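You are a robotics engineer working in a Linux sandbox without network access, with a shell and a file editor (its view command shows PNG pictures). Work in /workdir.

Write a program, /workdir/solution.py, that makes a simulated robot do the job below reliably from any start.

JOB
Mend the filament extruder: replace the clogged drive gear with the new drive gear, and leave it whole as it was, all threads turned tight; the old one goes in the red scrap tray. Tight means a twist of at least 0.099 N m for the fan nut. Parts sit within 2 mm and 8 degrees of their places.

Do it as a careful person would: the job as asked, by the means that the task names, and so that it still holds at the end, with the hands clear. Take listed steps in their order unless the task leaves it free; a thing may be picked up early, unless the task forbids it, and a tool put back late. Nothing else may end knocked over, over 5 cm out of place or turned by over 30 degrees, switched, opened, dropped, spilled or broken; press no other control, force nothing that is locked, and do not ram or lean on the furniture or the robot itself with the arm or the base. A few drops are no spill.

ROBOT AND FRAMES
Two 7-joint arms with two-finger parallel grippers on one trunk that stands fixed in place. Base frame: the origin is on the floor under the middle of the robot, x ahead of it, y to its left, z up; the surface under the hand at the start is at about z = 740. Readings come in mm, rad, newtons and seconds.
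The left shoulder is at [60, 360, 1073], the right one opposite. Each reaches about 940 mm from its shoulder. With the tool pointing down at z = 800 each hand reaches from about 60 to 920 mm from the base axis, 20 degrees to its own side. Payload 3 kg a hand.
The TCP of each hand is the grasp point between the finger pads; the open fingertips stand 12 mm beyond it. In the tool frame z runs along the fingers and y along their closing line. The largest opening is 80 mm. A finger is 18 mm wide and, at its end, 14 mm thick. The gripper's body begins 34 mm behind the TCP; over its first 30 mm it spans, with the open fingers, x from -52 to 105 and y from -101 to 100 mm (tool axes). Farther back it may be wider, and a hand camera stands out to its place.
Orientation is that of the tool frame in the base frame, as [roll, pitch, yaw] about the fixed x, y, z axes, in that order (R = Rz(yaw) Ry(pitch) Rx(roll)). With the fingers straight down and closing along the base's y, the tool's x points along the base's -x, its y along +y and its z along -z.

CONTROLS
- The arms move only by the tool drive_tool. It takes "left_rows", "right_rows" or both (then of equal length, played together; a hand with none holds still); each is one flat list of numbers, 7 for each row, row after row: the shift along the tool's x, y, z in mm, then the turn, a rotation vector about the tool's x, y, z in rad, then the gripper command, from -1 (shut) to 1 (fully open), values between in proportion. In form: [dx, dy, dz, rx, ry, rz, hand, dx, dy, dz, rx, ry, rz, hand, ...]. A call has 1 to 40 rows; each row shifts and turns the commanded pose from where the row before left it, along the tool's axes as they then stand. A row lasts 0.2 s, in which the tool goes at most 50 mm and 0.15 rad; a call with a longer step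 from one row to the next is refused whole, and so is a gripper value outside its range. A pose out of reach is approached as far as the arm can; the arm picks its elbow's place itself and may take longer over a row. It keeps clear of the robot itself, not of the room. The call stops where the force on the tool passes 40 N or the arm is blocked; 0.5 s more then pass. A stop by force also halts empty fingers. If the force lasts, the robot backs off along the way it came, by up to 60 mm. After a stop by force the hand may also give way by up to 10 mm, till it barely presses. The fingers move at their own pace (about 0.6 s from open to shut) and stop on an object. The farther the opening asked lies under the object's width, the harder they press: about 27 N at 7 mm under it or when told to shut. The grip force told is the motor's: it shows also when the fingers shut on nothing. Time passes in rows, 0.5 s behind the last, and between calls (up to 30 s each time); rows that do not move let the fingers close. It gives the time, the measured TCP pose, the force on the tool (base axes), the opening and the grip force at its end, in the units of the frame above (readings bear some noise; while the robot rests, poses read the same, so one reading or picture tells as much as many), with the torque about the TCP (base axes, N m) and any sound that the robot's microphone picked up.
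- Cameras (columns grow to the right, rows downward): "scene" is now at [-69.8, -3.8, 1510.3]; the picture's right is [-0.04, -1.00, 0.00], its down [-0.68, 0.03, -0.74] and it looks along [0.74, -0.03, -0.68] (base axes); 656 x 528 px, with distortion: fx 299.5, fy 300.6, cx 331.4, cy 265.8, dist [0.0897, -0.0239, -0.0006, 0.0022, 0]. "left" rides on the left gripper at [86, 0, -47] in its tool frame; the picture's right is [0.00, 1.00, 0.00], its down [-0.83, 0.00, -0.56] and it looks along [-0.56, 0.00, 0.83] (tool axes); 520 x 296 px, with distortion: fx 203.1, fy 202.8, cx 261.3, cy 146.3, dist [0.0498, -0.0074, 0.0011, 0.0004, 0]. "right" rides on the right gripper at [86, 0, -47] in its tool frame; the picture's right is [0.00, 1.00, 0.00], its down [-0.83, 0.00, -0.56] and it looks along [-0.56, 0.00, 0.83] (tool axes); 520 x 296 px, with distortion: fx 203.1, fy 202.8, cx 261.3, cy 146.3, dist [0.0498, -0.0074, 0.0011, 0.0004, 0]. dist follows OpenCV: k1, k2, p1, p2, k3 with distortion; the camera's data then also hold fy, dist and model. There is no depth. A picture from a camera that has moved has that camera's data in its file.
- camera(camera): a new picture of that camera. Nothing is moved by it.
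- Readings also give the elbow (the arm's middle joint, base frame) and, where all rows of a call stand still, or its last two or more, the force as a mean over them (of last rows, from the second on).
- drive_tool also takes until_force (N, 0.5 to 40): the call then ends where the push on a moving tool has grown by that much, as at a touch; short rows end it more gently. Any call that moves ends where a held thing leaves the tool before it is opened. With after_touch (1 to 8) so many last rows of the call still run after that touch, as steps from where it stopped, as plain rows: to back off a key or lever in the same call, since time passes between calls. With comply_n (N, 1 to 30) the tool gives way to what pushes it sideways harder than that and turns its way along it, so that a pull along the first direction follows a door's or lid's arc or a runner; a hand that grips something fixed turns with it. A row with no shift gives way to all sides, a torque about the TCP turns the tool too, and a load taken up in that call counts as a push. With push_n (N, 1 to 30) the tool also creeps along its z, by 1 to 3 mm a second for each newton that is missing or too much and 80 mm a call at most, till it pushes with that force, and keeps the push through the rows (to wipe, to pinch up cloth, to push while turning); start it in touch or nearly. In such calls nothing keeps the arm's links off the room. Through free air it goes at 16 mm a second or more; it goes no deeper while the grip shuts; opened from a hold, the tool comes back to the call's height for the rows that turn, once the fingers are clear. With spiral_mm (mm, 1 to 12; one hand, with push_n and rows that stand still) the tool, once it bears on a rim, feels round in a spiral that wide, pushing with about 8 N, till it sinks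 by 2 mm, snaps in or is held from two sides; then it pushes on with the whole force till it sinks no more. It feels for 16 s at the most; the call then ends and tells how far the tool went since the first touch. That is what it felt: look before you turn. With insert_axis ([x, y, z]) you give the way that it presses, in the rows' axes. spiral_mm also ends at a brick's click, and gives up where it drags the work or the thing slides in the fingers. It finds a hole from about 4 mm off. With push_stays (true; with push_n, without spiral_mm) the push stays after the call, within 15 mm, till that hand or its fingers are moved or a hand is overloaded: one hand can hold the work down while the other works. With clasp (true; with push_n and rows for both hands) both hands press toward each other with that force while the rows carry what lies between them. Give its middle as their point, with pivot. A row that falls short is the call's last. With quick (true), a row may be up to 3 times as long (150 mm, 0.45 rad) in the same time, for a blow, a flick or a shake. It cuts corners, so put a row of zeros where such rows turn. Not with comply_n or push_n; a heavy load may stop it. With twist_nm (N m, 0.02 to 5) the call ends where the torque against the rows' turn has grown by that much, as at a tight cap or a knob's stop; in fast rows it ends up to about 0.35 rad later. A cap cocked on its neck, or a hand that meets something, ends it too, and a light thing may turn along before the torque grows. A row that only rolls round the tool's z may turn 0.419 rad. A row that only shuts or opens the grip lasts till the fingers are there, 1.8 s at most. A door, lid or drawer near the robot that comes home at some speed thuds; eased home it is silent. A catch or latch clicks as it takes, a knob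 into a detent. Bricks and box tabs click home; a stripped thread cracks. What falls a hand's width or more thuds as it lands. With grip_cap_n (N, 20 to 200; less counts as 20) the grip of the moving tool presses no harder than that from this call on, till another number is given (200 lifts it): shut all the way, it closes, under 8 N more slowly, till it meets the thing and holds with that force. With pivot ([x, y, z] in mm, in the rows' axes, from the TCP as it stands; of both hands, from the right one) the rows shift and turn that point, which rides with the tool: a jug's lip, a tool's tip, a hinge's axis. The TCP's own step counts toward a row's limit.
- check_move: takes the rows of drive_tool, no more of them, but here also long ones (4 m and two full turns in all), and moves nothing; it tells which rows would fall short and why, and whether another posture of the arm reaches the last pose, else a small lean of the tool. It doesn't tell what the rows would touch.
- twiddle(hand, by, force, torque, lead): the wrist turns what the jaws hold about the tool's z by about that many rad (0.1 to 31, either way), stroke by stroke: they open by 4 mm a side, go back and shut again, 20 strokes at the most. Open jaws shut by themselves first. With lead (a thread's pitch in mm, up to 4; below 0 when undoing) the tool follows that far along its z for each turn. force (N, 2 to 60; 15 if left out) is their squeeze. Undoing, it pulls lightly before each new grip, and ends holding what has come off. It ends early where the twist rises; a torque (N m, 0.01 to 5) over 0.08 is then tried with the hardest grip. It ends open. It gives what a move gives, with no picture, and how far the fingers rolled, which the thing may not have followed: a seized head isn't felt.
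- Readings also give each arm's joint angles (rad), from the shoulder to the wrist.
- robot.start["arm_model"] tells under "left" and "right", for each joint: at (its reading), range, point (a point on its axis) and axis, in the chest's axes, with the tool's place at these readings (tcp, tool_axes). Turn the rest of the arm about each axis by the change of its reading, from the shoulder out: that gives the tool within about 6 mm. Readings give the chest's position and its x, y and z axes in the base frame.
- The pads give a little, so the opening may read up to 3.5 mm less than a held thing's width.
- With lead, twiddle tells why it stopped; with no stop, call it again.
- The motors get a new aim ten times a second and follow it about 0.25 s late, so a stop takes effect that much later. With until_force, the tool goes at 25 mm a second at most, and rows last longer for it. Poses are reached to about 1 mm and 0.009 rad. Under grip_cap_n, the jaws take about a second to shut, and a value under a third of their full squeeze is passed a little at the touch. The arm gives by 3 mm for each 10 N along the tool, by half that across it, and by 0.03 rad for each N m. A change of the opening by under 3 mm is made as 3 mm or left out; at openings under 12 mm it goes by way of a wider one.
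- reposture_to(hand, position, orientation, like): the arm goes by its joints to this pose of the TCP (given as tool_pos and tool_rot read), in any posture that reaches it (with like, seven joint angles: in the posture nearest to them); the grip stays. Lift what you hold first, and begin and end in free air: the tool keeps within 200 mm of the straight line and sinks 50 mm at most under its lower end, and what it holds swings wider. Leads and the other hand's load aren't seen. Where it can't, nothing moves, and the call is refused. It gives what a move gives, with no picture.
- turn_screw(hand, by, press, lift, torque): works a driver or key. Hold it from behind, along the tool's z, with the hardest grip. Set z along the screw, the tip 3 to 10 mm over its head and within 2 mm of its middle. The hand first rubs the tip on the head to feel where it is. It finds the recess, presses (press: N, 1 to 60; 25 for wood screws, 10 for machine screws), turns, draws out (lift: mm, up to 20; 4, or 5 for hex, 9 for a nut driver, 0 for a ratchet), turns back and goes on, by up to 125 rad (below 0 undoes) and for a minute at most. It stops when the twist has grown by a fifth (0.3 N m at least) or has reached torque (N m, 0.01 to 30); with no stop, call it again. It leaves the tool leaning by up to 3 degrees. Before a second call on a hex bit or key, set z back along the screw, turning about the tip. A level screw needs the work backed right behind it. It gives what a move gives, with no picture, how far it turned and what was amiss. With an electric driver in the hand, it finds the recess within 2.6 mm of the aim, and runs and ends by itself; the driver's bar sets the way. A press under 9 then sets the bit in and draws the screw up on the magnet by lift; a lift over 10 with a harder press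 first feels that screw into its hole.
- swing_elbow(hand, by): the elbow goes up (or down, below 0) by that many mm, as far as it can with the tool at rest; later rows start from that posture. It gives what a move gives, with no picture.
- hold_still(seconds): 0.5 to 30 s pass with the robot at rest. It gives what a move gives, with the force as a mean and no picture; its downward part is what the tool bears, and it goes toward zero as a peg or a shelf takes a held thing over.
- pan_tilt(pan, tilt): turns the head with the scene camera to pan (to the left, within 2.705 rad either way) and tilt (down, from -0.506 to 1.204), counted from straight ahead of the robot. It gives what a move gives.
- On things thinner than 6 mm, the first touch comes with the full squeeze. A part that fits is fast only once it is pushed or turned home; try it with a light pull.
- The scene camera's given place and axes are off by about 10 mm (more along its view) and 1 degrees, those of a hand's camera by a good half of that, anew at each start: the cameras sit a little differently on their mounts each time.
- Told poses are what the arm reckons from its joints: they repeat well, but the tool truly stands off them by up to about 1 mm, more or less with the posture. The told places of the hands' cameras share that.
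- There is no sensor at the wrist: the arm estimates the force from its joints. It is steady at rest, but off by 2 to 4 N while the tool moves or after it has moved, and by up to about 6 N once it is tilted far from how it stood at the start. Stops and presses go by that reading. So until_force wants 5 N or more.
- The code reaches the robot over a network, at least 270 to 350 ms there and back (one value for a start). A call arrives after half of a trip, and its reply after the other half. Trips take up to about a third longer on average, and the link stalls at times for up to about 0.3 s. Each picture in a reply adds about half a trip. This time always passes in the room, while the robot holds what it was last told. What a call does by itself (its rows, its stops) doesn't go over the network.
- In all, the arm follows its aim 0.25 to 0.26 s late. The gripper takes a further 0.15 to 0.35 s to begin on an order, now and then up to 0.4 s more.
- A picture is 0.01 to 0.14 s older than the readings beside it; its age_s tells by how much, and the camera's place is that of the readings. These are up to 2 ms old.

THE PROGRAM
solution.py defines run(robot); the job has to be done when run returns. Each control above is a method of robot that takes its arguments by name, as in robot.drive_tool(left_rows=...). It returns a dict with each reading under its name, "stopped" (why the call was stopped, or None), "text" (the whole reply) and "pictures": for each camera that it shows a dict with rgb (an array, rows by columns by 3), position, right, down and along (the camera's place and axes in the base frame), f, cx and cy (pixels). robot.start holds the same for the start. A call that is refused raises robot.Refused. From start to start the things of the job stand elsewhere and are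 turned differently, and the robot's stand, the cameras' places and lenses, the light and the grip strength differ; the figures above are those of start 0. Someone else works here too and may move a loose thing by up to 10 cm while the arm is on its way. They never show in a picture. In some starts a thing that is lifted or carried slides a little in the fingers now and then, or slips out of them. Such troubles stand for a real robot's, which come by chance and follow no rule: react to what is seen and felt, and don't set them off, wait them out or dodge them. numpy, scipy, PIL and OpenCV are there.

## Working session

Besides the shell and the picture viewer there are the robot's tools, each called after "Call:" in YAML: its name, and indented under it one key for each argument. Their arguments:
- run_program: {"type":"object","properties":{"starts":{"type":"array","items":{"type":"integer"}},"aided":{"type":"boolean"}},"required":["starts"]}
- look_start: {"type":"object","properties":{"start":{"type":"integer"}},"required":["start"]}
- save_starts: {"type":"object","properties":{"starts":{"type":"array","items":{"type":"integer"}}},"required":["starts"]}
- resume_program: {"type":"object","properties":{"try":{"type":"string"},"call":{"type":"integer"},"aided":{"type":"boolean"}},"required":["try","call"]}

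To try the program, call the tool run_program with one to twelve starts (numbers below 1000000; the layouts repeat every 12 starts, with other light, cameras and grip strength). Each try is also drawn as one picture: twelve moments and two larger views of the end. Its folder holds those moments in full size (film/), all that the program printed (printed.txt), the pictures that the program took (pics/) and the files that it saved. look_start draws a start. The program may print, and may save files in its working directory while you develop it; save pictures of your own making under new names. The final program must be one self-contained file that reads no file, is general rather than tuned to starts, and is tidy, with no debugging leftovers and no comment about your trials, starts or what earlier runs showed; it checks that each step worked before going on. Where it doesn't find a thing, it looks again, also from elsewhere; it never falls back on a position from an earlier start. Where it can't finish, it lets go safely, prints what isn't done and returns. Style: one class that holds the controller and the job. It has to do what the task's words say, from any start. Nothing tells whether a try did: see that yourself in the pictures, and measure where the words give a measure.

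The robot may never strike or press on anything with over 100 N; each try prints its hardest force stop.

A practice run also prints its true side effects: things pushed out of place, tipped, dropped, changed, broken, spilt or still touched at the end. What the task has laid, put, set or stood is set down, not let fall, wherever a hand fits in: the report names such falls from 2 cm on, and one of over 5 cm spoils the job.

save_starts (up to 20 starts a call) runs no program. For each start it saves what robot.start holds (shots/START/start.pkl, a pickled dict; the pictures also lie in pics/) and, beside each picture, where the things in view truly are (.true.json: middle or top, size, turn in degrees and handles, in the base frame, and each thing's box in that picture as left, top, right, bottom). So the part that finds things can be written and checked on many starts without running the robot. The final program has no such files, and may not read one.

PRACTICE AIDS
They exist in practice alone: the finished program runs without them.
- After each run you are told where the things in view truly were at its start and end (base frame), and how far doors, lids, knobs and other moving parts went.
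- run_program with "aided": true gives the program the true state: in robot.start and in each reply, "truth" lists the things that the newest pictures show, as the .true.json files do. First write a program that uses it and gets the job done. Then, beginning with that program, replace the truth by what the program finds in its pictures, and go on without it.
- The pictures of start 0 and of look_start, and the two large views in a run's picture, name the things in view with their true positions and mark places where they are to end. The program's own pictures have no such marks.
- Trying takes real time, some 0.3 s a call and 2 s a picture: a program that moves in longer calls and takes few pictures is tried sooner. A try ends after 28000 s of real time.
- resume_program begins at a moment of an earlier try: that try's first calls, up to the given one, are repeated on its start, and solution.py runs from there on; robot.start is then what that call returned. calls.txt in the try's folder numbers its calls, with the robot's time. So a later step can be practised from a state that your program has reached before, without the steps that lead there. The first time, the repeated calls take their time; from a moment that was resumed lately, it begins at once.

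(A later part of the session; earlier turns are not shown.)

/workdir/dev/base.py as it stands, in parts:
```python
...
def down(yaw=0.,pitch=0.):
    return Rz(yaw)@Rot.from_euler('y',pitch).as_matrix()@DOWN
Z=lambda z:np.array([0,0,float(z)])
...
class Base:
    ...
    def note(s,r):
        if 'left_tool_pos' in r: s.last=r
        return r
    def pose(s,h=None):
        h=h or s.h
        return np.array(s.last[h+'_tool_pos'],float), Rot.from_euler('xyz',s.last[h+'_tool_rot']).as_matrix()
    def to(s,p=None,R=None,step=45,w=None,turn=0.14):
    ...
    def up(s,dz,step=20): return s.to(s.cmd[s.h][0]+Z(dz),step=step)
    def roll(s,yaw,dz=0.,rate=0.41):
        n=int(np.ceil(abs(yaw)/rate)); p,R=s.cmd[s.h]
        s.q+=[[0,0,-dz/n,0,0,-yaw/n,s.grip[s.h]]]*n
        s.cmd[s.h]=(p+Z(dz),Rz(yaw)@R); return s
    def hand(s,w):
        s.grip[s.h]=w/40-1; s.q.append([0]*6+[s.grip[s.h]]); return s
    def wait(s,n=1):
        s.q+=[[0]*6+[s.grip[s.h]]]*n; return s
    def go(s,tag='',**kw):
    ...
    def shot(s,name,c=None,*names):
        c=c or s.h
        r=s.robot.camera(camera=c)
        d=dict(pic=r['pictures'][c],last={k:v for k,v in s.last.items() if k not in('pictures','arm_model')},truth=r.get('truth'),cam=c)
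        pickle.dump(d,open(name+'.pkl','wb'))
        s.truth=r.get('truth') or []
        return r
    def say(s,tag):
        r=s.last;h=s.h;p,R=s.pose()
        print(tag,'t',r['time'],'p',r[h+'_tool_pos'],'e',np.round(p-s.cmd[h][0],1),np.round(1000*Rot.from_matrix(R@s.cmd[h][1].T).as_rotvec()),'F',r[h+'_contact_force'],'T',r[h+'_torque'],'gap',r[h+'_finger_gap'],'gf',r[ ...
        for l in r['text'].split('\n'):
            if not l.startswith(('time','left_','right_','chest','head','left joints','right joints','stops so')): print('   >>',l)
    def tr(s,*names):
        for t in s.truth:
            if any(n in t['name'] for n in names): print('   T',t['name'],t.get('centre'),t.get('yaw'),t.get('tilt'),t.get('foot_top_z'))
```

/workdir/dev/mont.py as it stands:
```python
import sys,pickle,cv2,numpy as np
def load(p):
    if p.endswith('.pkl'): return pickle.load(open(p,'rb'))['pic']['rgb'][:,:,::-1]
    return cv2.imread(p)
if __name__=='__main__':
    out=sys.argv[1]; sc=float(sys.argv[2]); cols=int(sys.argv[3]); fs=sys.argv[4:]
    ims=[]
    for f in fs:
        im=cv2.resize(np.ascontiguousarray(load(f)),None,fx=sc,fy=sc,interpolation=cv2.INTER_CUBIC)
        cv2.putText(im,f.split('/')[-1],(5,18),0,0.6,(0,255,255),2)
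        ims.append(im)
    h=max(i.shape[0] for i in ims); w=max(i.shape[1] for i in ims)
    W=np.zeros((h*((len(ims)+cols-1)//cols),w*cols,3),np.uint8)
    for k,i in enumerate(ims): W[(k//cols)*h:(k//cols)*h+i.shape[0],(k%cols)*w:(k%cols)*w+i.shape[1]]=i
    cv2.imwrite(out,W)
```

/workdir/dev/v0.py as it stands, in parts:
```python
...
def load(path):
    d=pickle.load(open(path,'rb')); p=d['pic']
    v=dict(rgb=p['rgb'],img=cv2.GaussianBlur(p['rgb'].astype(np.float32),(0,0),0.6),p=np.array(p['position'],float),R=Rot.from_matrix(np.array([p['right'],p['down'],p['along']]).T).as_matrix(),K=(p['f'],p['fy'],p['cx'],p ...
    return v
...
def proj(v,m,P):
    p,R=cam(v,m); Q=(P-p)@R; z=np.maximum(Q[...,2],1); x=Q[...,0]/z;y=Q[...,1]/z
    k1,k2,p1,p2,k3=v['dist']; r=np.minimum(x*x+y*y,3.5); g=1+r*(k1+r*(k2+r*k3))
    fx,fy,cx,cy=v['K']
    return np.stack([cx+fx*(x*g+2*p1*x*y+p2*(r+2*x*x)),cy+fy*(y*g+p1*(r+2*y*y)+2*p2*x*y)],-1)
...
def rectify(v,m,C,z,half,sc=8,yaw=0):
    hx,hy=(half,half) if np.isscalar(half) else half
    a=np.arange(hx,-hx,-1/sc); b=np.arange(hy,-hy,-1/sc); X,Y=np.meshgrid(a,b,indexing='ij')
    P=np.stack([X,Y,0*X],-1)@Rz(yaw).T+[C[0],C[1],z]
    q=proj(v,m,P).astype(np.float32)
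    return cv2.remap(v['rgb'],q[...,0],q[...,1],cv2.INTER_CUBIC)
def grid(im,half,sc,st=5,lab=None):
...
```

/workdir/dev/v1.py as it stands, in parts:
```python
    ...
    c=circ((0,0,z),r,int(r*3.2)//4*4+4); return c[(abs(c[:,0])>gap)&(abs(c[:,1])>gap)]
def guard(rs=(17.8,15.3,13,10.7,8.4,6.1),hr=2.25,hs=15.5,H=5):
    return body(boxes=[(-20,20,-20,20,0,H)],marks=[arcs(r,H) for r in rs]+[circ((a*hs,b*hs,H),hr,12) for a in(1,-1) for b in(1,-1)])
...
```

```bash
cd /workdir; tail -2 runs/010_start7/calls.txt | cut -c1-200; cat > dev/exp9.py <<'EOF'
def run(robot):
    b=Base(robot)
    C=np.array([714.0,29.4,0])
    A=C+[-15.5,15.5,0]; B=C+[15.5,-15.5,0]
    def look(n='x'): b.shot(n); b.tr('nut')
    def fix(tag='fix'):
        p,R=b.cmd[b.h]; b.cmd[b.h]=b.pose(); b.to(p,R).wait().go(tag)
    look()
    P=np.array([t['centre'] for t in b.truth if 'nut' in t['name'] and t['centre'][2]<800][0] if any('nut' in t['name'] and t['centre'][2]<800 for t in b.truth) else [645,206,0])*[1,1,0.]
    b.to(P+Z(885),down(0)).to(P+Z(790),step=40).wait().go(grip_cap_n=200); b.cmd['left']=b.pose(); b.to(P+Z(762),down(0),step=10).wait().hand(0).go('gripB'); b.to(P+Z(885),step=40).to(B+Z(885)).roll(1.4).wait().go()
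    b.cmd['left']=b.pose(); b.to(B+Z(872),down(1.4),step=6).wait().go('above'); b.cmd['left']=b.pose(); b.to(B+Z(863),step=2).wait().go('on'); look()
    for i in range(6):
        b.roll(-5.4,-0.4).go('stroke%d'%i); look()
        b.hand(25).roll(5.4 if i<5 else 4.4)
        if i<5: b.hand(0)
    b.go()
    for tq in(0.05,0.08,0.1,0.12,0.15,0.2,0.3):
        b.note(robot.twiddle(hand='left',by=8.0,torque=tq,lead=0.7)); b.say('twiddle %s'%tq); look()
    b.cmd['left']=b.pose(); b.hand(25).roll(1.5-b.last['left_joint angles'][6]).go()
    for k in range(2): b.hand(0).roll(-2.0).go('slip'); look()
    b.hand(25).up(30).roll(4.0).go('off'); b.cmd['left']=b.pose(); b.to(A+Z(890),down(1.0)).wait().go();  b.cmd['left']=b.pose(); b.to(A+Z(862),down(1.0),step=10).wait().go('atA'); look()
    for k in range(2): b.hand(0).roll(-2.0).go('slip'); look()
    b.hand(25).up(30).go('off'); look()
EOF
cat dev/base.py dev/exp9.py > solution.py
```

```text
447 775.8 s drive_tool
448 776.1 s camera
```

Call:
resume_program:
  try: "010_start7"
  call: 447
  aided: true

```text
start 7: the program ran to its end; ended at 1151 s after 49 calls; force stops 0; side effects: none; picture: runs/011_start7/film.png
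truly, at the start (base frame, mm): new drive gear middle [674.0, -184.0, 758.0], turned -147.0 degrees; heat sink middle [715.0, 30.0, 816.0], turned -90.0 degrees; nylon spacer middle [699.0, 45.0, 827.0], turned -90.0 degrees; cooling fan middle [715.0, 30.0, 837.0], turned -90.0 degrees; fan guard middle [715.0, 30.0, 844.0], turned -90.0 degrees; fan nut middle [730.0, 14.0, 853.0], turned -90.0 degrees; fan nut middle [699.0, 45.0, 853.0], turned -90.0 degrees; red scrap tray top [785.0, -150.0, 752.0], turned -90.0 degrees; extruder motor middle [690.0, 19.0, 801.0], turned -90.0 degrees
truly, at the end (base frame, mm): new drive gear middle [714.0, 29.0, 798.0], turned 166.0 degrees; heat sink middle [713.0, 30.0, 816.0], turned -90.0 degrees; nylon spacer middle [729.0, 13.0, 827.0], turned -83.0 degrees; nylon spacer middle [698.0, 45.0, 827.0], turned -90.0 degrees; cooling fan middle [714.0, 29.0, 837.0], turned -90.0 degrees; fan guard middle [714.0, 29.0, 844.0], turned -90.0 degrees; fan nut middle [646.0, 200.0, 754.0], turned 154.0 degrees; fan nut middle [698.0, 45.0, 853.0], turned -147.0 degrees; clogged drive gear middle [774.0, -161.0, 762.0], turned -43.0 degrees; red scrap tray top [784.0, -150.0, 752.0], turned -90.0 degrees; extruder motor middle [689.0, 18.0, 801.0], turned -90.0 degrees; teal kit board middle [754.0, 29.0, 762.0], turned -90.0 degrees; scrap tray middle [784.0, -150.0, 759.0], turned -90.0 degrees; band t-shirt middle [1026.0, 150.0, 775.0], its own corners (two of the hem, then the upper outer ends) [[945.0, 155.0, 742.0], [1021.0, 173.0, 741.0], [1042.0, 52.0, 741.0], [965.0, 223.0, 743.0]], the middle of its top edge [1118.0, 98.0, 742.0], 17% lying open; extruder leaflet middle [1026.0, -238.0, 873.0], turned -91.0 degrees
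```

```bash
cd /workdir; cut -c1-200 runs/011_start7/log.txt
```

```text
   T fan nut [645.0, 206.0, 754.0] 144.0 0 [748.0, 761.0]
   T fan nut [698.0, 45.0, 853.0] -135.0 0 [847.0, 860.0]
 t 779.9 p [644.7, 206.2, 789.7] e [-0.3  0.2 -0.3] [-2. -2.  2.] F [0.0, 1.5, 2.4] T [-0.24, -0.15, 0.2] gap 25.2 gf 0.0 q7 -0.257
gripB t 782.3 p [645.5, 206.1, 762.1] e [0.5 0.1 0.1] [0. 7. 2.] F [0.2, 1.5, 0.0] T [-0.12, 0.01, 0.06] gap 15.1 gf 25.9 q7 -0.269
 t 784.2 p [667.5, 154.5, 885.2] e [-62.  140.6   0.2] [    5.     9. -1404.] F [1.7, 1.3, 1.0] T [-0.24, 0.13, 0.3] gap 0.0 gf 19.6 q7 -0.079
   >> heard: thud
   >> stopped in row 6 (left hand): the held thing left the tool; the commanded pose is now the measured one
   resync
above t 790.4 p [729.2, 13.8, 871.2] e [-0.3 -0.1 -0.8] [ 3.  3. -5.] F [2.8, 1.9, 1.0] T [-0.34, 0.21, 0.0] gap 0.0 gf 19.6 q7 1.52
on t 792.4 p [730.1, 13.7, 866.6] e [ 0.6 -0.2  3.6] [-2. -2.  7.] F [0.8, 1.2, 6.5] T [-0.16, 0.08, 0.06] gap 0.0 gf 19.2 q7 1.52
   T fan nut [646.0, 200.0, 754.0] 154.0 0 [748.0, 761.0]
   T fan nut [698.0, 45.0, 853.0] -135.0 0 [847.0, 860.0]
stroke0 t 796.5 p [730.1, 13.3, 866.8] e [ 0.6 -0.6  4.2] [ 3. -0. -7.] F [-1.2, 1.4, 5.3] T [-0.3, -0.12, 0.05] gap 0.0 gf 19.1 q7 -3.576
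   resync
   T fan nut [646.0, 200.0, 754.0] 154.0 0 [748.0, 761.0]
   T fan nut [698.0, 45.0, 853.0] -135.0 0 [847.0, 860.0]
stroke1 t 805.5 p [730.1, 13.5, 863.8] e [ 0.   0.2 -2.6] [ 0. -7. 10.] F [0.6, 0.7, 1.0] T [-0.27, 0.1, 0.06] gap 3.1 gf 25.6 q7 -3.567
   T fan nut [646.0, 200.0, 754.0] 154.0 0 [748.0, 761.0]
   T fan nut [698.0, 45.0, 853.0] -135.0 0 [847.0, 860.0]
stroke2 t 814.1 p [730.0, 13.5, 863.3] e [-0.1  0.2 -2.7] [-1. -5.  8.] F [1.1, 1.7, 0.1] T [-0.44, 0.1, 0.09] gap 3.1 gf 26.3 q7 -3.569
   T fan nut [646.0, 200.0, 754.0] 154.0 0 [748.0, 761.0]
   T fan nut [699.0, 45.0, 853.0] -135.0 0 [847.0, 860.0]
stroke3 t 822.6 p [730.3, 13.5, 864.0] e [ 0.2  0.2 -1.6] [-3. -6. 12.] F [1.4, 0.8, 2.1] T [-0.26, 0.17, 0.16] gap 3.1 gf 26.4 q7 -3.571
   T fan nut [646.0, 200.0, 754.0] 154.0 0 [748.0, 761.0]
   T fan nut [699.0, 45.0, 853.0] -135.0 0 [847.0, 860.0]
stroke4 t 831.1 p [729.9, 13.8, 863.0] e [-0.2  0.5 -2.2] [-2. -4.  7.] F [2.9, 0.3, 1.6] T [-0.17, 0.2, 0.2] gap 3.1 gf 26.2 q7 -3.576
   T fan nut [646.0, 200.0, 754.0] 154.0 0 [748.0, 761.0]
   T fan nut [699.0, 45.0, 853.0] -135.0 0 [847.0, 860.0]
stroke5 t 839.6 p [729.9, 13.7, 863.4] e [-0.2  0.4 -1.4] [-1. -5.  9.] F [-1.2, 0.2, 0.7] T [0.02, 0.1, 0.16] gap 3.1 gf 26.0 q7 -3.576
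   T fan nut [646.0, 200.0, 754.0] 154.0 0 [748.0, 761.0]
   T fan nut [699.0, 45.0, 853.0] -135.0 0 [847.0, 860.0]
 t 843.6 p [730.5, 13.8, 863.7] e [ 0.4  0.5 -1.1] [-4.  1. 17.] F [-0.8, 0.5, 0.0] T [-0.09, -0.23, 0.15] gap 25.2 gf 0.0 q7 0.559
twiddle 0.05 t 917.8 p [729.5, 14.5, 863.6] e [-0.6  1.2 -1.2] [-1.00e+00  1.20e+01 -1.01e+03] F [0.5, 0.3, -1.0] T [-0.08, -0.2, 0.3] gap 9.8 gf 0.1 q7 -0.176
   >> fingers rolled: 7.994
   >> strokes: 11
   T fan nut [646.0, 200.0, 754.0] 154.0 0 [748.0, 761.0]
   T fan nut [698.0, 45.0, 853.0] -135.0 0 [847.0, 860.0]
twiddle 0.08 t 952.9 p [729.5, 13.8, 863.7] e [-0.6  0.5 -1.1] [  -18.    14. -2728.] F [1.1, 1.5, 0.3] T [-0.17, -0.06, 0.25] gap 8.4 gf 0.1 q7 -1.74
   >> fingers rolled: 7.994
   >> strokes: 4
   T fan nut [646.0, 200.0, 754.0] 154.0 0 [748.0, 761.0]
   T fan nut [698.0, 45.0, 853.0] -135.0 0 [847.0, 860.0]
twiddle 0.1 t 984.4 p [729.6, 14.2, 863.2] e [-0.5  0.9 -1.6] [  12.    0. 1845.] F [-0.7, 0.1, 0.9] T [-0.1, 0.1, 0.33] gap 9.8 gf 0.1 q7 -3.328
   >> fingers rolled: 7.994
   >> strokes: 4
   T fan nut [646.0, 200.0, 754.0] 154.0 0 [748.0, 761.0]
   T fan nut [698.0, 45.0, 853.0] -135.0 0 [847.0, 860.0]
twiddle 0.12 t 1022.6 p [729.4, 13.9, 863.5] e [-0.7  0.6 -1.3] [  -19.    23. -3010.] F [1.0, 0.4, 0.1] T [-0.01, 0.0, 0.29] gap 10.1 gf 0.0 q7 -1.977
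   >> fingers rolled: 7.994
   >> strokes: 4
   T fan nut [646.0, 200.0, 754.0] 154.0 0 [748.0, 761.0]
   T fan nut [698.0, 45.0, 853.0] -135.0 0 [847.0, 860.0]
twiddle 0.15 t 1059.8 p [729.2, 14.4, 862.9] e [-0.9  1.1 -1.9] [   -3.    32. -1594.] F [-1.2, 1.6, 0.6] T [-0.16, -0.24, 0.23] gap 10.1 gf 0.1 q7 -0.654
   >> fingers rolled: 7.994
   >> strokes: 4
   T fan nut [646.0, 200.0, 754.0] 154.0 0 [748.0, 761.0]
   T fan nut [698.0, 45.0, 853.0] -135.0 0 [847.0, 860.0]
twiddle 0.2 t 1089.6 p [729.5, 14.0, 863.4] e [-0.6  0.7 -1.4] [  18.  -18. 2972.] F [0.0, 2.8, 1.4] T [-0.4, -0.11, 0.31] gap 8.4 gf 0.1 q7 -2.257
   >> fingers rolled: 7.994
   >> strokes: 4
   T fan nut [646.0, 200.0, 754.0] 154.0 0 [748.0, 761.0]
   T fan nut [698.0, 45.0, 853.0] -135.0 0 [847.0, 860.0]
twiddle 0.3 t 1127.5 p [729.6, 13.4, 863.7] e [-0.5  0.1 -1.1] [   -8.    30. -1887.] F [3.4, 1.0, 1.1] T [-0.09, 0.29, 0.36] gap 10.1 gf 0.0 q7 -0.929
   >> fingers rolled: 7.994
   >> strokes: 4
   T fan nut [646.0, 200.0, 754.0] 154.0 0 [748.0, 761.0]
   T fan nut [698.0, 45.0, 853.0] -135.0 0 [847.0, 860.0]
 t 1130.6 p [729.8, 13.4, 863.6] e [ 0.2  0.  -0.1] [33. 26.  6.] F [2.5, 1.3, 2.4] T [-0.11, 0.14, 0.1] gap 25.0 gf 0.0 q7 1.333
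slip t 1132.8 p [729.7, 13.5, 863.9] e [0.1 0.1 0.2] [ 5.  1. -3.] F [0.4, 0.0, 1.5] T [0.0, -0.17, 0.25] gap 2.9 gf 26.4 q7 -0.531
   T fan nut [646.0, 200.0, 754.0] 154.0 0 [748.0, 761.0]
   T fan nut [698.0, 45.0, 853.0] -135.0 0 [847.0, 860.0]
slip t 1135.3 p [730.0, 13.9, 864.1] e [0.4 0.5 0.4] [-7. 33. -1.] F [2.4, 1.9, 0.4] T [-0.26, 0.07, 0.26] gap 2.9 gf 25.4 q7 -2.395
   T fan nut [646.0, 200.0, 754.0] 154.0 0 [748.0, 761.0]
   T fan nut [698.0, 45.0, 853.0] -135.0 0 [847.0, 860.0]
off t 1139.6 p [730.6, 14.3, 893.7] e [1.  0.9 0. ] [34. 30.  9.] F [-0.4, -0.4, 1.4] T [-0.09, -0.06, 0.03] gap 25.0 gf 0.1 q7 1.353
 t 1140.8 p [698.8, 45.4, 890.5] e [0.3 0.5 0.5] [ -0.  -4. -12.] F [2.4, 1.7, 1.9] T [-0.32, 0.27, 0.12] gap 25.0 gf 0.1 q7 1.368
atA t 1142.4 p [698.8, 44.1, 861.5] e [ 0.3 -0.8 -0.5] [-2. -3. -3.] F [0.6, 1.6, 1.8] T [-0.19, 0.15, 0.23] gap 25.0 gf 0.1 q7 1.372
   T fan nut [646.0, 200.0, 754.0] 154.0 0 [748.0, 761.0]
   T fan nut [698.0, 45.0, 853.0] -135.0 0 [847.0, 860.0]
slip t 1145.4 p [698.8, 44.4, 861.5] e [ 0.3 -0.5 -0.5] [3. 4. 0.] F [1.2, 0.7, -0.2] T [-0.29, 0.1, 0.33] gap 15.1 gf 26.1 q7 -0.445
   T fan nut [646.0, 200.0, 754.0] 154.0 0 [748.0, 761.0]
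   T fan nut [698.0, 45.0, 853.0] -147.0 0 [847.0, 860.0]
slip t 1148.1 p [699.2, 45.1, 861.7] e [ 0.7  0.2 -0.3] [ 0.  2. -2.] F [0.9, 3.2, 0.9] T [0.06, 0.03, 0.13] gap 14.9 gf 26.3 q7 -2.281
   T fan nut [646.0, 200.0, 754.0] 154.0 0 [748.0, 761.0]
   T fan nut [698.0, 45.0, 853.0] -147.0 0 [847.0, 860.0]
off t 1150.4 p [698.9, 44.4, 891.0] e [ 0.4 -0.5 -1. ] [ 0.  2. -1.] F [1.5, 1.1, 0.7] T [-0.01, 0.06, 0.19] gap 24.7 gf 0.0 q7 -2.29
   T fan nut [646.0, 200.0, 754.0] 154.0 0 [748.0, 761.0]
   T fan nut [698.0, 45.0, 853.0] -147.0 0 [847.0, 860.0]
```

```bash
cd /workdir; cat > dev/exp10.py <<'EOF'
def run(robot):
    b=Base(robot)
    A=np.array([698.5,44.9,0])
    def look(n='x'): b.shot(n); b.tr('nut')
    b.cmd['left']=b.pose(); b.to(A+Z(862),down(1.4),step=10).wait().go('atA',grip_cap_n=200); look()
    b.roll(-2).hand(0).roll(1.2).hand(25).go('loosen'); look()
    for tq in(0.06,0.08,0.1,0.13,0.16,0.2,0.3):
        b.note(robot.twiddle(hand='left',by=2.0,torque=tq,lead=0.7)); b.say('twiddle %s'%tq); look()
        b.cmd['left']=b.pose(); b.hand(25).roll(0.5-b.last['left_joint angles'][6]).go(); b.cmd['left']=b.pose(); R=b.cmd['left'][1]
        b.to(A+Z(862),down(np.arctan2(-R[1,0],-R[0,0]))).wait().go()
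    for k in range(2): b.hand(0).roll(-1.0).go('slip'); look()
    b.hand(25).up(30).go('off'); look()
EOF
cat dev/base.py dev/exp10.py > solution.py
```

```text
(no output)
```

Call:
resume_program:
  try: "010_start7"
  call: 447
  aided: true

```text
start 7: the program ran to its end; ended at 903 s after 38 calls; force stops 0; side effects: none; picture: runs/012_start7/film.png
truly, at the start (base frame, mm): new drive gear middle [674.0, -184.0, 758.0], turned -147.0 degrees; heat sink middle [715.0, 30.0, 816.0], turned -90.0 degrees; nylon spacer middle [699.0, 45.0, 827.0], turned -90.0 degrees; cooling fan middle [715.0, 30.0, 837.0], turned -90.0 degrees; fan guard middle [715.0, 30.0, 844.0], turned -90.0 degrees; fan nut middle [730.0, 14.0, 853.0], turned -90.0 degrees; fan nut middle [699.0, 45.0, 853.0], turned -90.0 degrees; red scrap tray top [785.0, -150.0, 752.0], turned -90.0 degrees; extruder motor middle [690.0, 19.0, 801.0], turned -90.0 degrees
truly, at the end (base frame, mm): new drive gear middle [714.0, 30.0, 798.0], turned 166.0 degrees; heat sink middle [713.0, 30.0, 816.0], turned -90.0 degrees; nylon spacer middle [729.0, 14.0, 827.0], turned -83.0 degrees; nylon spacer middle [698.0, 45.0, 827.0], turned -90.0 degrees; cooling fan middle [714.0, 29.0, 837.0], turned -90.0 degrees; fan guard middle [714.0, 29.0, 844.0], turned -90.0 degrees; fan nut middle [645.0, 206.0, 754.0], turned 144.0 degrees; fan nut middle [698.0, 45.0, 853.0], turned -146.0 degrees; clogged drive gear middle [773.0, -161.0, 762.0], turned -43.0 degrees; red scrap tray top [783.0, -150.0, 752.0], turned -90.0 degrees; extruder motor middle [688.0, 19.0, 801.0], turned -90.0 degrees; teal kit board middle [753.0, 30.0, 762.0], turned -90.0 degrees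; scrap tray middle [783.0, -150.0, 759.0], turned -90.0 degrees; band t-shirt middle [1026.0, 150.0, 775.0], its own corners (two of the hem, then the upper outer ends) [[945.0, 155.0, 742.0], [1021.0, 173.0, 741.0], [1042.0, 52.0, 741.0], [965.0, 223.0, 743.0]], the middle of its top edge [1118.0, 98.0, 742.0], 17% lying open; extruder leaflet middle [1026.0, -238.0, 873.0], turned -91.0 degrees
```

```bash
cd /workdir; cut -c1-260 runs/012_start7/log.txt | grep -v "645.0, 206\|^ t "
```

```text
atA t 777.6 p [698.3, 45.2, 862.0] e [-0.2  0.3  0. ] [ 0.  2. -0.] F [1.0, 1.5, 2.6] T [-0.2, 0.08, 0.22] gap 25.2 gf 0.0 q7 1.426
   T fan nut [698.0, 45.0, 853.0] -135.0 0 [847.0, 860.0]
loosen t 782.1 p [698.4, 44.9, 861.9] e [-0.1  0.  -0.1] [-4.  2.  3.] F [1.1, 2.4, 0.3] T [-0.14, 0.07, 0.12] gap 25.0 gf 0.0 q7 0.658
   T fan nut [698.0, 45.0, 853.0] -69.0 0 [847.0, 860.0]
twiddle 0.06 t 797.3 p [698.2, 44.8, 861.8] e [-0.3 -0.1 -0.2] [  -3.    3. -223.] F [0.7, 1.7, -0.4] T [-0.17, -0.04, 0.17] gap 25.2 gf 0.2 q7 0.471
   >> fingers rolled: 0.663
   >> strokes: 2
   >> stopped: the twist at the wrist rose to the torque asked for
   T fan nut [698.0, 45.0, 853.0] -121.0 0 [847.0, 860.0]
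twiddle 0.08 t 812.3 p [698.3, 44.9, 862.0] e [-0.2  0.   0. ] [ -1.   4. -56.] F [-0.5, -0.2, 1.3] T [-0.05, -0.16, 0.13] gap 25.2 gf 0.0 q7 0.454
   >> fingers rolled: 0.035
   >> strokes: 2
   >> stopped: the twist at the wrist rose to the torque asked for
   T fan nut [698.0, 45.0, 853.0] -128.0 0 [847.0, 860.0]
twiddle 0.1 t 827.5 p [698.8, 45.0, 862.2] e [0.3 0.1 0.2] [  -0.    2. -139.] F [0.6, 1.0, 1.3] T [-0.26, -0.05, 0.13] gap 25.2 gf 0.1 q7 0.375
   >> fingers rolled: 0.035
   >> strokes: 2
   >> stopped: the twist at the wrist rose to the torque asked for
   T fan nut [698.0, 45.0, 853.0] -130.0 0 [847.0, 860.0]
twiddle 0.13 t 851.2 p [698.2, 45.2, 862.1] e [-0.3  0.3  0.1] [ 1.000e+00  3.000e+00 -1.367e+03] F [1.1, 0.9, 1.0] T [-0.21, -0.01, 0.18] gap 25.2 gf 0.0 q7 -0.534
   >> fingers rolled: 2.007
   >> strokes: 3
   T fan nut [698.0, 45.0, 853.0] -134.0 0 [847.0, 860.0]
twiddle 0.16 t 864.6 p [698.3, 43.7, 862.1] e [-0.2 -1.2  0.1] [    7.    -5. -2007.] F [1.8, 0.6, 1.1] T [-0.08, 0.21, 0.23] gap 25.0 gf 0.1 q7 -1.34
   >> fingers rolled: 2.007
   >> strokes: 2
   T fan nut [698.0, 45.0, 853.0] -134.0 0 [847.0, 860.0]
twiddle 0.2 t 878.5 p [698.1, 44.6, 861.9] e [-0.4 -0.3 -0.1] [   -4.    12. -2005.] F [1.9, 1.9, -0.2] T [-0.27, 0.16, 0.09] gap 25.2 gf 0.0 q7 -1.464
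   >> fingers rolled: 2.007
   >> strokes: 2
   T fan nut [698.0, 45.0, 853.0] -135.0 0 [847.0, 860.0]
twiddle 0.3 t 891.8 p [697.9, 44.8, 861.3] e [-0.6 -0.1 -0.7] [ 2.000e+00  3.000e+00 -2.012e+03] F [1.3, 1.1, -0.4] T [-0.08, -0.02, 0.13] gap 25.2 gf 0.0 q7 -1.496
   >> fingers rolled: 2.007
   >> strokes: 2
   T fan nut [698.0, 45.0, 853.0] -136.0 0 [847.0, 860.0]
slip t 897.5 p [698.3, 45.0, 862.1] e [-0.2  0.1  0.1] [ -3.   2. -16.] F [0.3, -0.6, 0.4] T [-0.09, -0.05, 0.28] gap 15.1 gf 25.5 q7 -0.592
   T fan nut [698.0, 45.0, 853.0] -144.0 0 [847.0, 860.0]
slip t 899.6 p [698.3, 45.5, 862.3] e [-0.2  0.6  0.3] [ 3. -3. -9.] F [2.0, 1.0, 0.9] T [-0.02, 0.12, 0.16] gap 14.9 gf 25.8 q7 -1.494
   T fan nut [698.0, 45.0, 853.0] -146.0 0 [847.0, 860.0]
off t 901.9 p [698.2, 45.1, 891.7] e [-0.3  0.2 -0.3] [ 3. -3. -9.] F [-1.4, 2.0, 1.5] T [-0.17, -0.23, 0.21] gap 24.7 gf 0.1 q7 -1.503
   T fan nut [698.0, 45.0, 853.0] -146.0 0 [847.0, 860.0]
```

```bash
cd /workdir; cat > dev/exp11.py <<'EOF'
def run(robot):
    b=Base(robot)
    P=np.array([600,80,1000.])
    b.to(P,down(0),w=20).wait().go('left')
    b.h='right'
    def lookat(eye,target,name):
        # camera optical axis through target
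        d=target-eye; d/=np.linalg.norm(d)
        yaw=np.arctan2(d[1],d[0]); el=np.arctan2(np.hypot(d[0],d[1]),-d[2])
        R=down(yaw,-(el-0.594)); p=eye-R@np.array([86,0,-47.])
        b.to(p,R,w=80).wait().go(name); b.shot(name)
    lookat(P+[0,-290,40],P+[0,0,50],'side')
    b.h='left'; b.roll(-1.5708).wait().go(); b.shot('sideb','right')
    b.roll(-1.5708).wait().go(); b.shot('sidec','right')
    b.roll(-0.7854).wait().go(); b.shot('sided','right')
    b.roll(3.927).to(P+[0,-40,60]).wait().go(); b.shot('sidee','right')
    b.shot('scene','scene')
EOF
cat dev/base.py dev/exp11.py > solution.py
```

```text
(no output)
```

Call:
run_program:
  starts: [7]
  aided: true

```text
start 7: the program ran to its end; ended at 17 s after 12 calls; force stops 0; side effects: none; picture: runs/013_start7/film.png
truly, at the start (base frame, mm): new drive gear middle [674.0, -184.0, 758.0], turned -147.0 degrees; heat sink middle [715.0, 30.0, 816.0], turned -90.0 degrees; nylon spacer middle [699.0, 45.0, 827.0], turned -90.0 degrees; cooling fan middle [715.0, 30.0, 837.0], turned -90.0 degrees; fan guard middle [715.0, 30.0, 844.0], turned -90.0 degrees; fan nut middle [730.0, 14.0, 853.0], turned -90.0 degrees; fan nut middle [699.0, 45.0, 853.0], turned -90.0 degrees; red scrap tray top [785.0, -150.0, 752.0], turned -90.0 degrees; extruder motor middle [690.0, 19.0, 801.0], turned -90.0 degrees
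truly, at the end (base frame, mm): new drive gear middle [674.0, -184.0, 758.0], turned -147.0 degrees; heat sink middle [715.0, 30.0, 816.0], turned -90.0 degrees; nylon spacer middle [699.0, 45.0, 827.0], turned -90.0 degrees; cooling fan middle [715.0, 30.0, 837.0], turned -90.0 degrees; fan guard middle [715.0, 30.0, 844.0], turned -90.0 degrees; fan nut middle [730.0, 14.0, 853.0], turned -90.0 degrees; fan nut middle [699.0, 45.0, 853.0], turned -90.0 degrees; red scrap tray top [785.0, -150.0, 752.0], turned -90.0 degrees; extruder motor middle [690.0, 19.0, 801.0], turned -90.0 degrees; teal kit board middle [755.0, 30.0, 762.0], turned -90.0 degrees; scrap tray middle [785.0, -150.0, 759.0], turned -90.0 degrees
```

```bash
cd /workdir; cut -c1-200 runs/013_start7/log.txt; python3 dev/mont.py /tmp/a.png 1.7 2 runs/013_start7/side.pkl runs/013_start7/sideb.pkl runs/013_start7/sidec.pkl runs/013_start7/sidee.pkl
```

```text
left t 2.0 p [599.8, 79.8, 999.6] e [-0.2 -0.2 -0.4] [ 0. -0. -2.] F [1.5, 2.4, 0.2] T [-0.21, 0.02, 0.09] gap 20.4 gf 0.1 q7 0.527
side t 5.7 p [599.6, -124.3, 1087.6] e [-0.4  0.2 -0.3] [ 1. -2.  1.] F [0.1, -1.5, 2.0] T [0.04, 0.11, 0.26] gap 79.9 gf 0.0 q7 -2.047
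 t 8.0 p [600.2, 80.2, 999.3] e [ 0.2  0.2 -0.7] [ 2. -1. -2.] F [1.3, 3.0, 0.1] T [-0.38, -0.03, 0.08] gap 20.4 gf 0.1 q7 -1.007
 t 10.2 p [600.4, 80.3, 999.3] e [ 0.4  0.3 -0.7] [-1. -5. -3.] F [2.1, 1.9, -0.5] T [-0.15, 0.02, -0.07] gap 20.4 gf 0.1 q7 -2.532
 t 12.2 p [600.6, 79.6, 999.8] e [ 0.6 -0.4 -0.2] [ 3.  0. -4.] F [2.8, -0.3, -0.2] T [-0.04, 0.2, 0.19] gap 20.4 gf 0.0 q7 -3.288
 t 16.0 p [599.1, 39.5, 1059.9] e [-0.9 -0.5 -0.1] [ 2. -3. -1.] F [0.3, 1.2, 0.2] T [-0.13, -0.11, 0.06] gap 20.4 gf 0.1 q7 0.581
```

View /tmp/a.png

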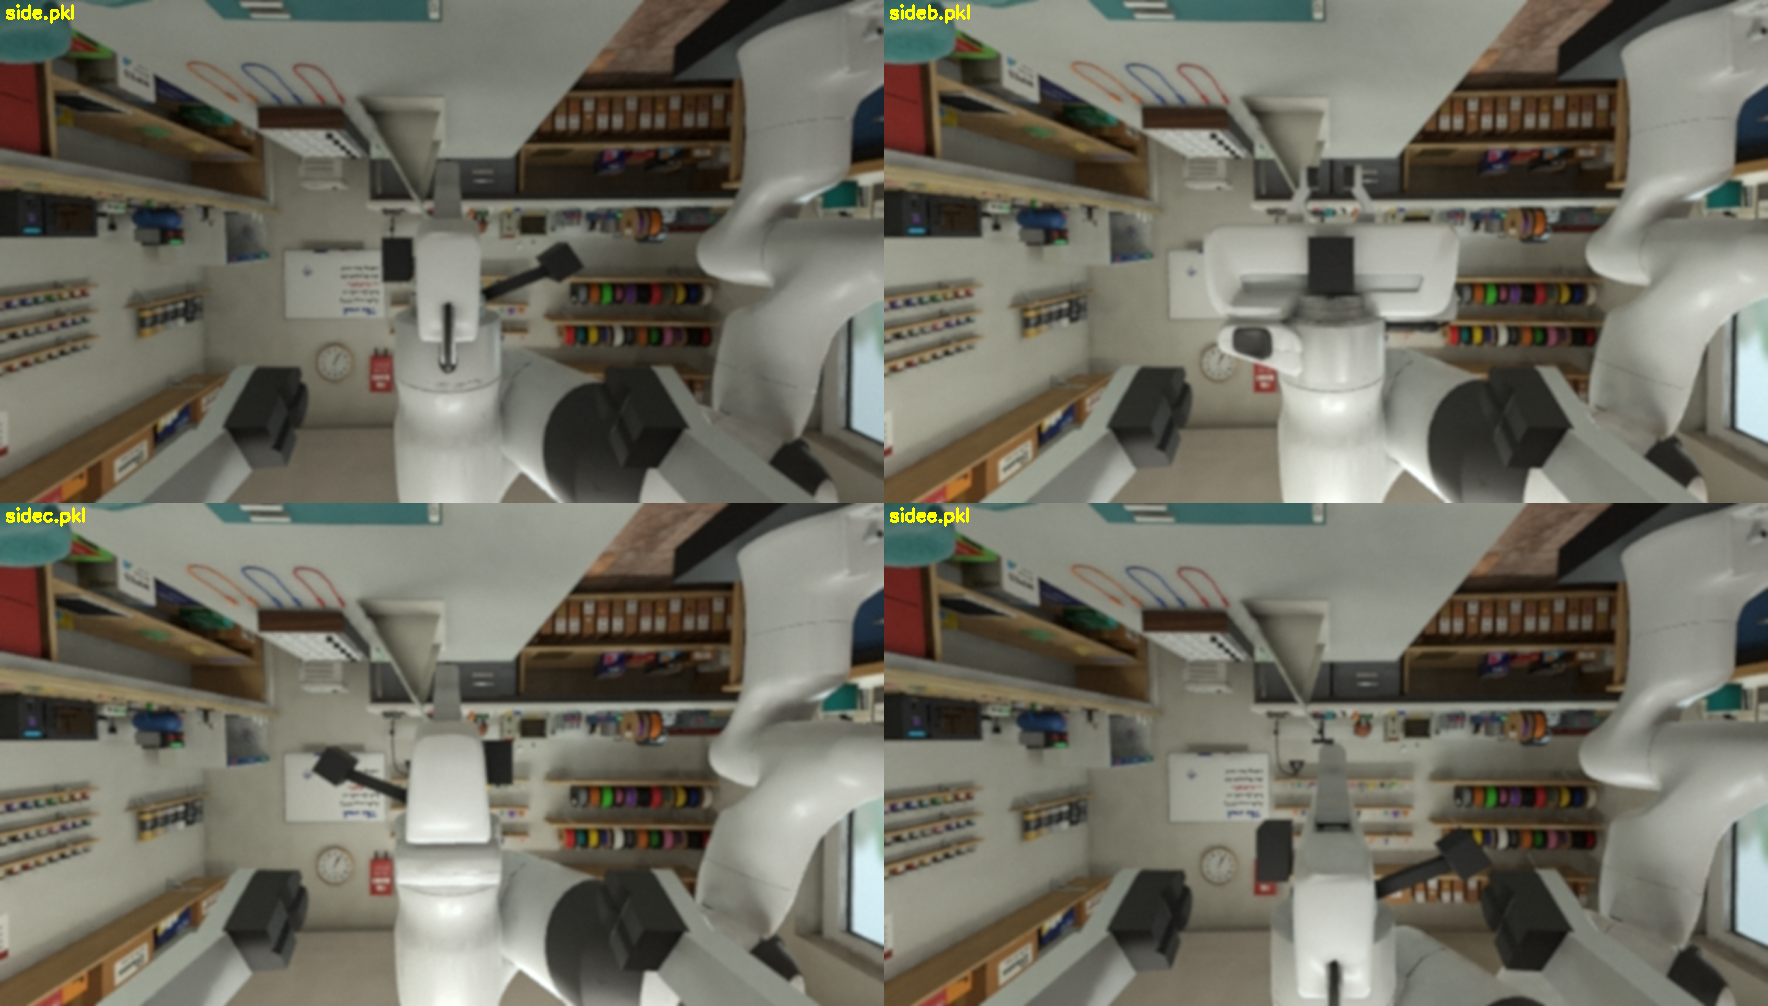

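```bash
cd /workdir; sed -i 's/rs=(17.8,15.3,13,10.7,8.4,6.1)/rs=(17.4,14.0,12.2,9.5,7.7,5.1)/' dev/v1.py; cat dev/cal0.py | head -12; time python3 dev/cal1.py
cat > dev/t.py <<'EOF'
import sys; sys.path.insert(0,'/workdir/dev')
from v1 import *
cal=pickle.load(open('dev/cal.pkl','rb'))
ims=[]
for s in(0,1,2,7):
    x=cal[s]; acc=[]
    for i in range(1,7):
        v=load(f'runs/004_start{s}/v{i}.pkl'); acc.append(rectify(v,x,x[6:8],847+x[9],26,16,x[8]).astype(np.float32))
    ims.append(grid(np.median(acc,0).astype(np.uint8),26,16,2))
cv2.imwrite('/tmp/a.png',np.vstack([np.hstack(ims[:2]),np.hstack(ims[2:])])[:,:,::-1])
EOF
python3 dev/t.py
```

```text
import sys; sys.path.insert(0,'/workdir/dev')
from v0 import *
def orange(v):
    r,g,b=np.moveaxis(v['img'],2,0); return (r>1.45*g)&(g>1.5*b)&(r>70)&(g>0.33*r)
def calib(files,C0,verbose=True):
    V=[load(f) for f in files]
    obs=[]
    for v in V:
        m=cv2.morphologyEx(orange(v).astype(np.uint8),cv2.MORPH_CLOSE,np.ones((7,7)))
        n,l,st,ce=cv2.connectedComponentsWithStats(m); k=1+st[1:,4].argmax(); obs.append(ce[k])
    f=lambda x:np.r_[np.concatenate([proj(v,x,np.array([C0[0],C0[1],847.]))-o for v,o in zip(V,obs)])/2,x[:3]/10,x[3:]/0.005]
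    x=least_squares(f,np.zeros(6),x_scale=[1,1,1,.01,.01,.01]).x
runs/004_start0/v0.pkl [-2.89 -1.6  18.5 ] [ 1.   8.5 -0.1] [765.34 129.41] -1.5 0.07 med 0.306
runs/004_start1/v0.pkl [-0.25  4.21 -6.58] [-11.2   0.8   3.7] [765.38  29.78] 0.6 0.0 med 0.306
runs/006_start1/v0.pkl [ 0.06  4.11 -6.52] [-11.8  -2.    5.5] [765.48  29.37] -4.2 -0.01 med 0.291
runs/004_start2/v0.pkl [ 1.13 -4.17 -2.96] [-11.9  10.7  -6.5] [715.96 -19.64] 2.4 -0.03 med 0.259
runs/004_start7/v0.pkl [ 0.72  0.81 12.16] [-6.2  5.4  5.8] [714.44  29.79] -4.5 0.11 med 0.27
runs/006_start7/v0.pkl [ 0.96  0.74 11.94] [-6.1  4.3  7. ] [714.72  29.7 ] -6.5 0.02 med 0.262
real	0m6.462s
user	0m9.334s
sys	0m0.771s
```

View /tmp/a.png

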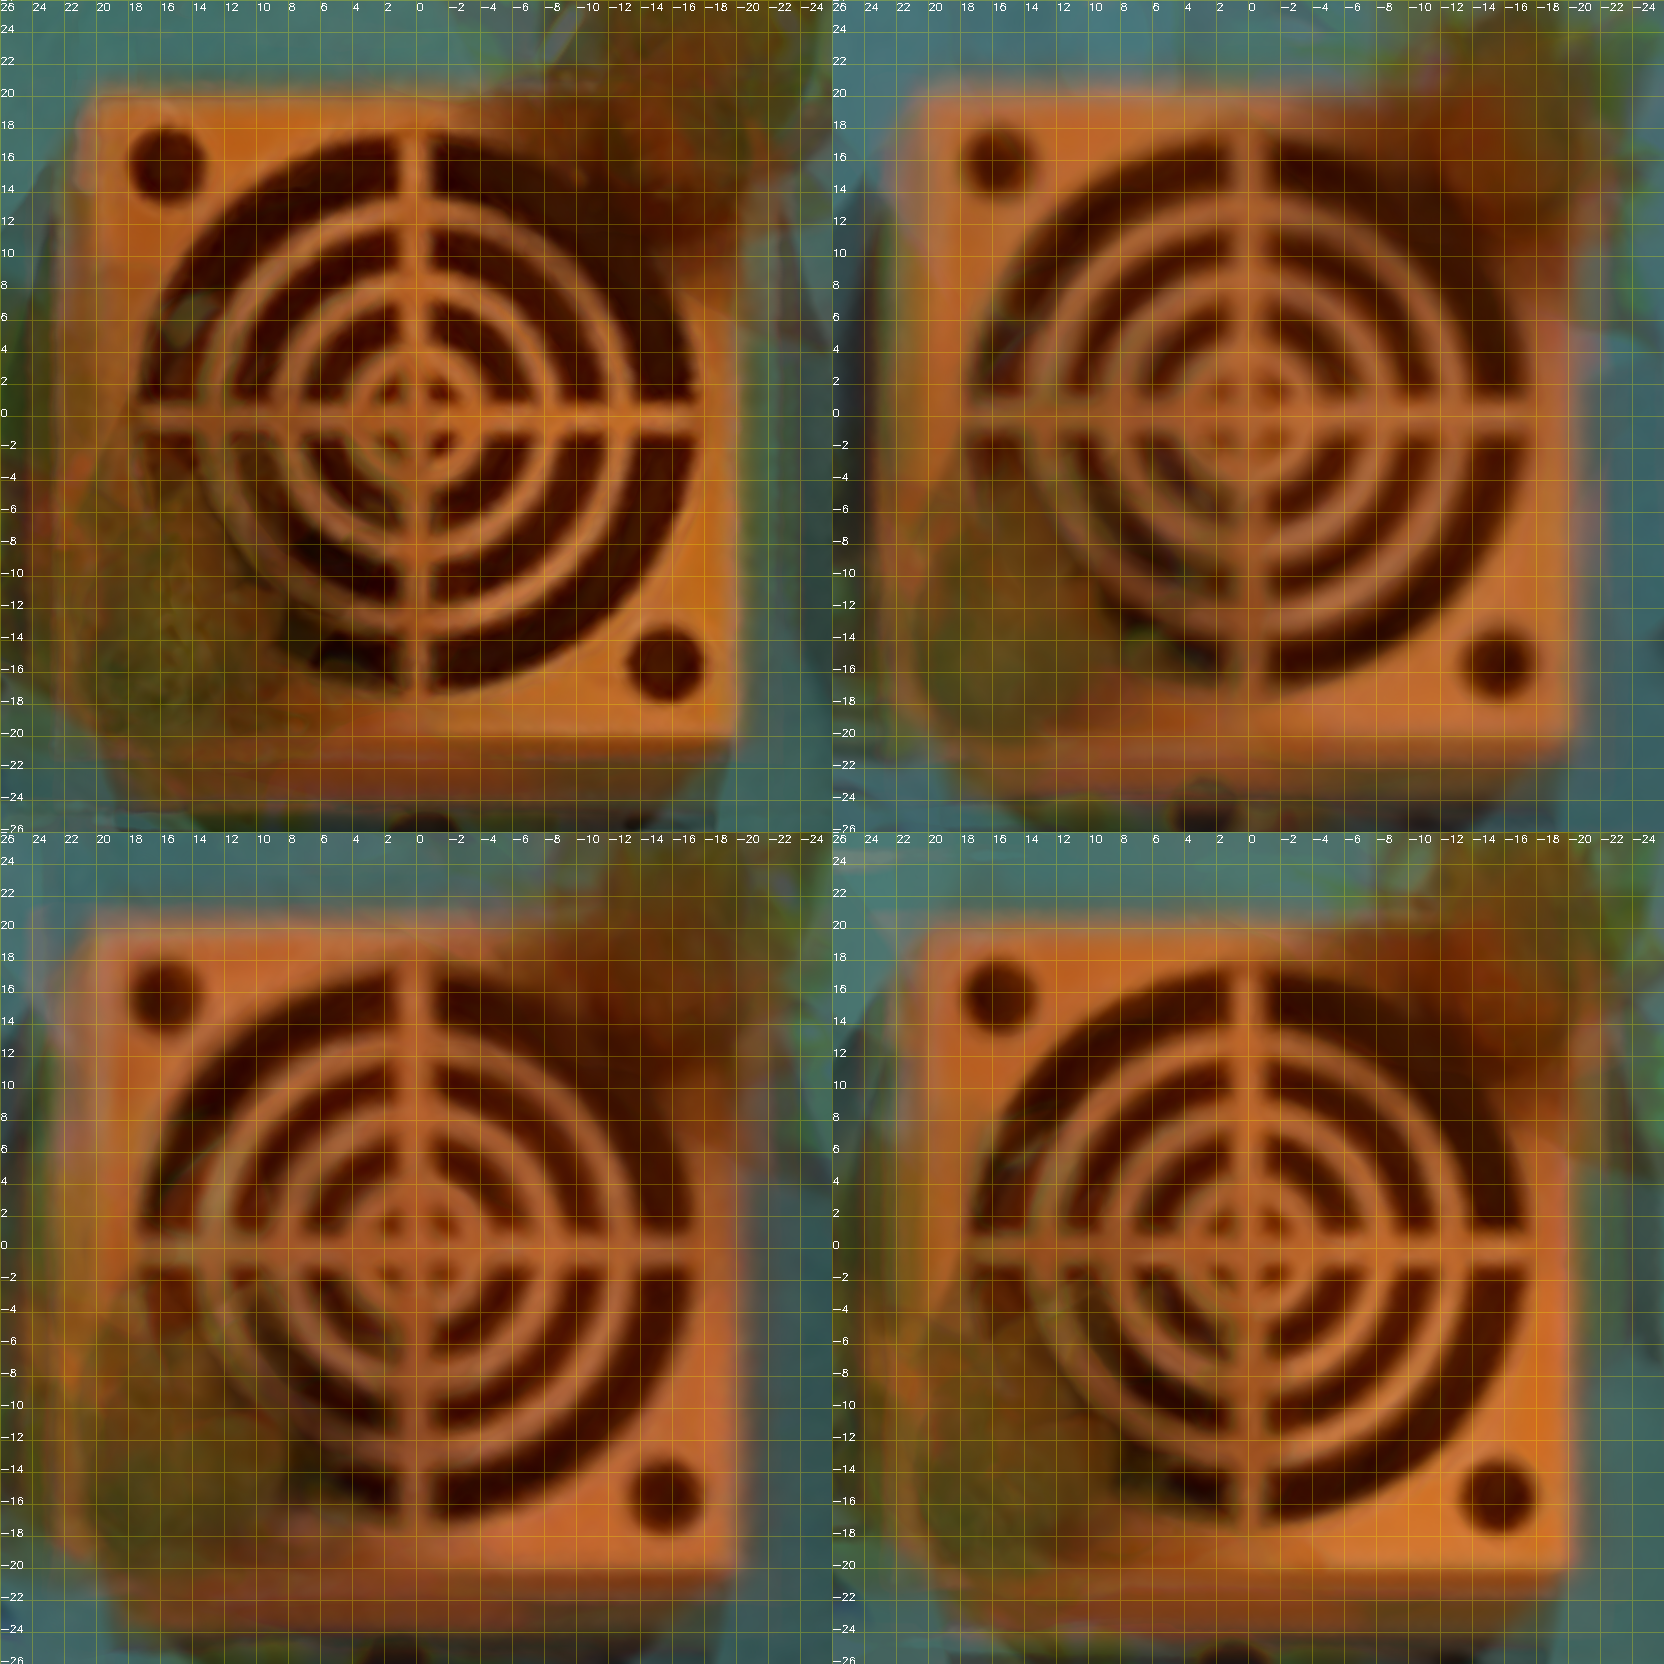

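```bash
cd /workdir; sed -i 's/rs=(17.4,14.0,12.2,9.5,7.7,5.1),hr=2.25/rs=(17.5,13.35,11.65,8.85,7.15,4.35),hr=2.5/' dev/v1.py; python3 dev/cal1.py
cat > dev/t.py <<'EOF'
import sys; sys.path.insert(0,'/workdir/dev')
from v1 import *
cal=pickle.load(open('dev/cal.pkl','rb'))
x=cal['b7']; ims=[]
for f in('006_start7/g0','006_start7/g2','006_start7/g3','006_start7/g4','006_start7/g5','008_start7/new_done'):
    v=load(f'runs/{f}.pkl'); c=proj(v,x,np.array([x[6]-12,x[7],790.]))
    M=np.array([[3.8,0,300-3.8*c[0]],[0,3.8,340-3.8*c[1]]]); ims.append(cv2.warpAffine(v['rgb'],M,(600,800),flags=cv2.INTER_CUBIC))
cv2.imwrite('/tmp/a.png',np.vstack([np.hstack(ims[:3]),np.hstack(ims[3:])])[:,:,::-1])
EOF
python3 dev/t.py
```

```text
runs/004_start0/v0.pkl [-3.07 -1.52 19.01] [ 0.9  9.8 -0.7] [765.34 129.35] -0.9 0.02 med 0.269
runs/004_start1/v0.pkl [-0.56  4.23 -6.13] [-11.5   2.6   1.7] [765.36  29.72] 2.5 -0.0 med 0.333
runs/006_start1/v0.pkl [-0.17  4.26 -5.94] [-11.8  -0.5   5.3] [765.44  29.34] -3.4 -0.02 med 0.317
runs/004_start2/v0.pkl [ 0.95 -4.13 -2.76] [-12.1  11.7  -7.8] [715.96 -19.67] 3.8 0.03 med 0.269
runs/004_start7/v0.pkl [ 0.44  0.82 12.55] [-6.3  7.1  4.2] [714.41  29.74] -2.7 0.06 med 0.287
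runs/006_start7/v0.pkl [ 0.68  0.79 12.28] [-6.   6.2  5. ] [714.66  29.71] -4.0 -0.01 med 0.305
```

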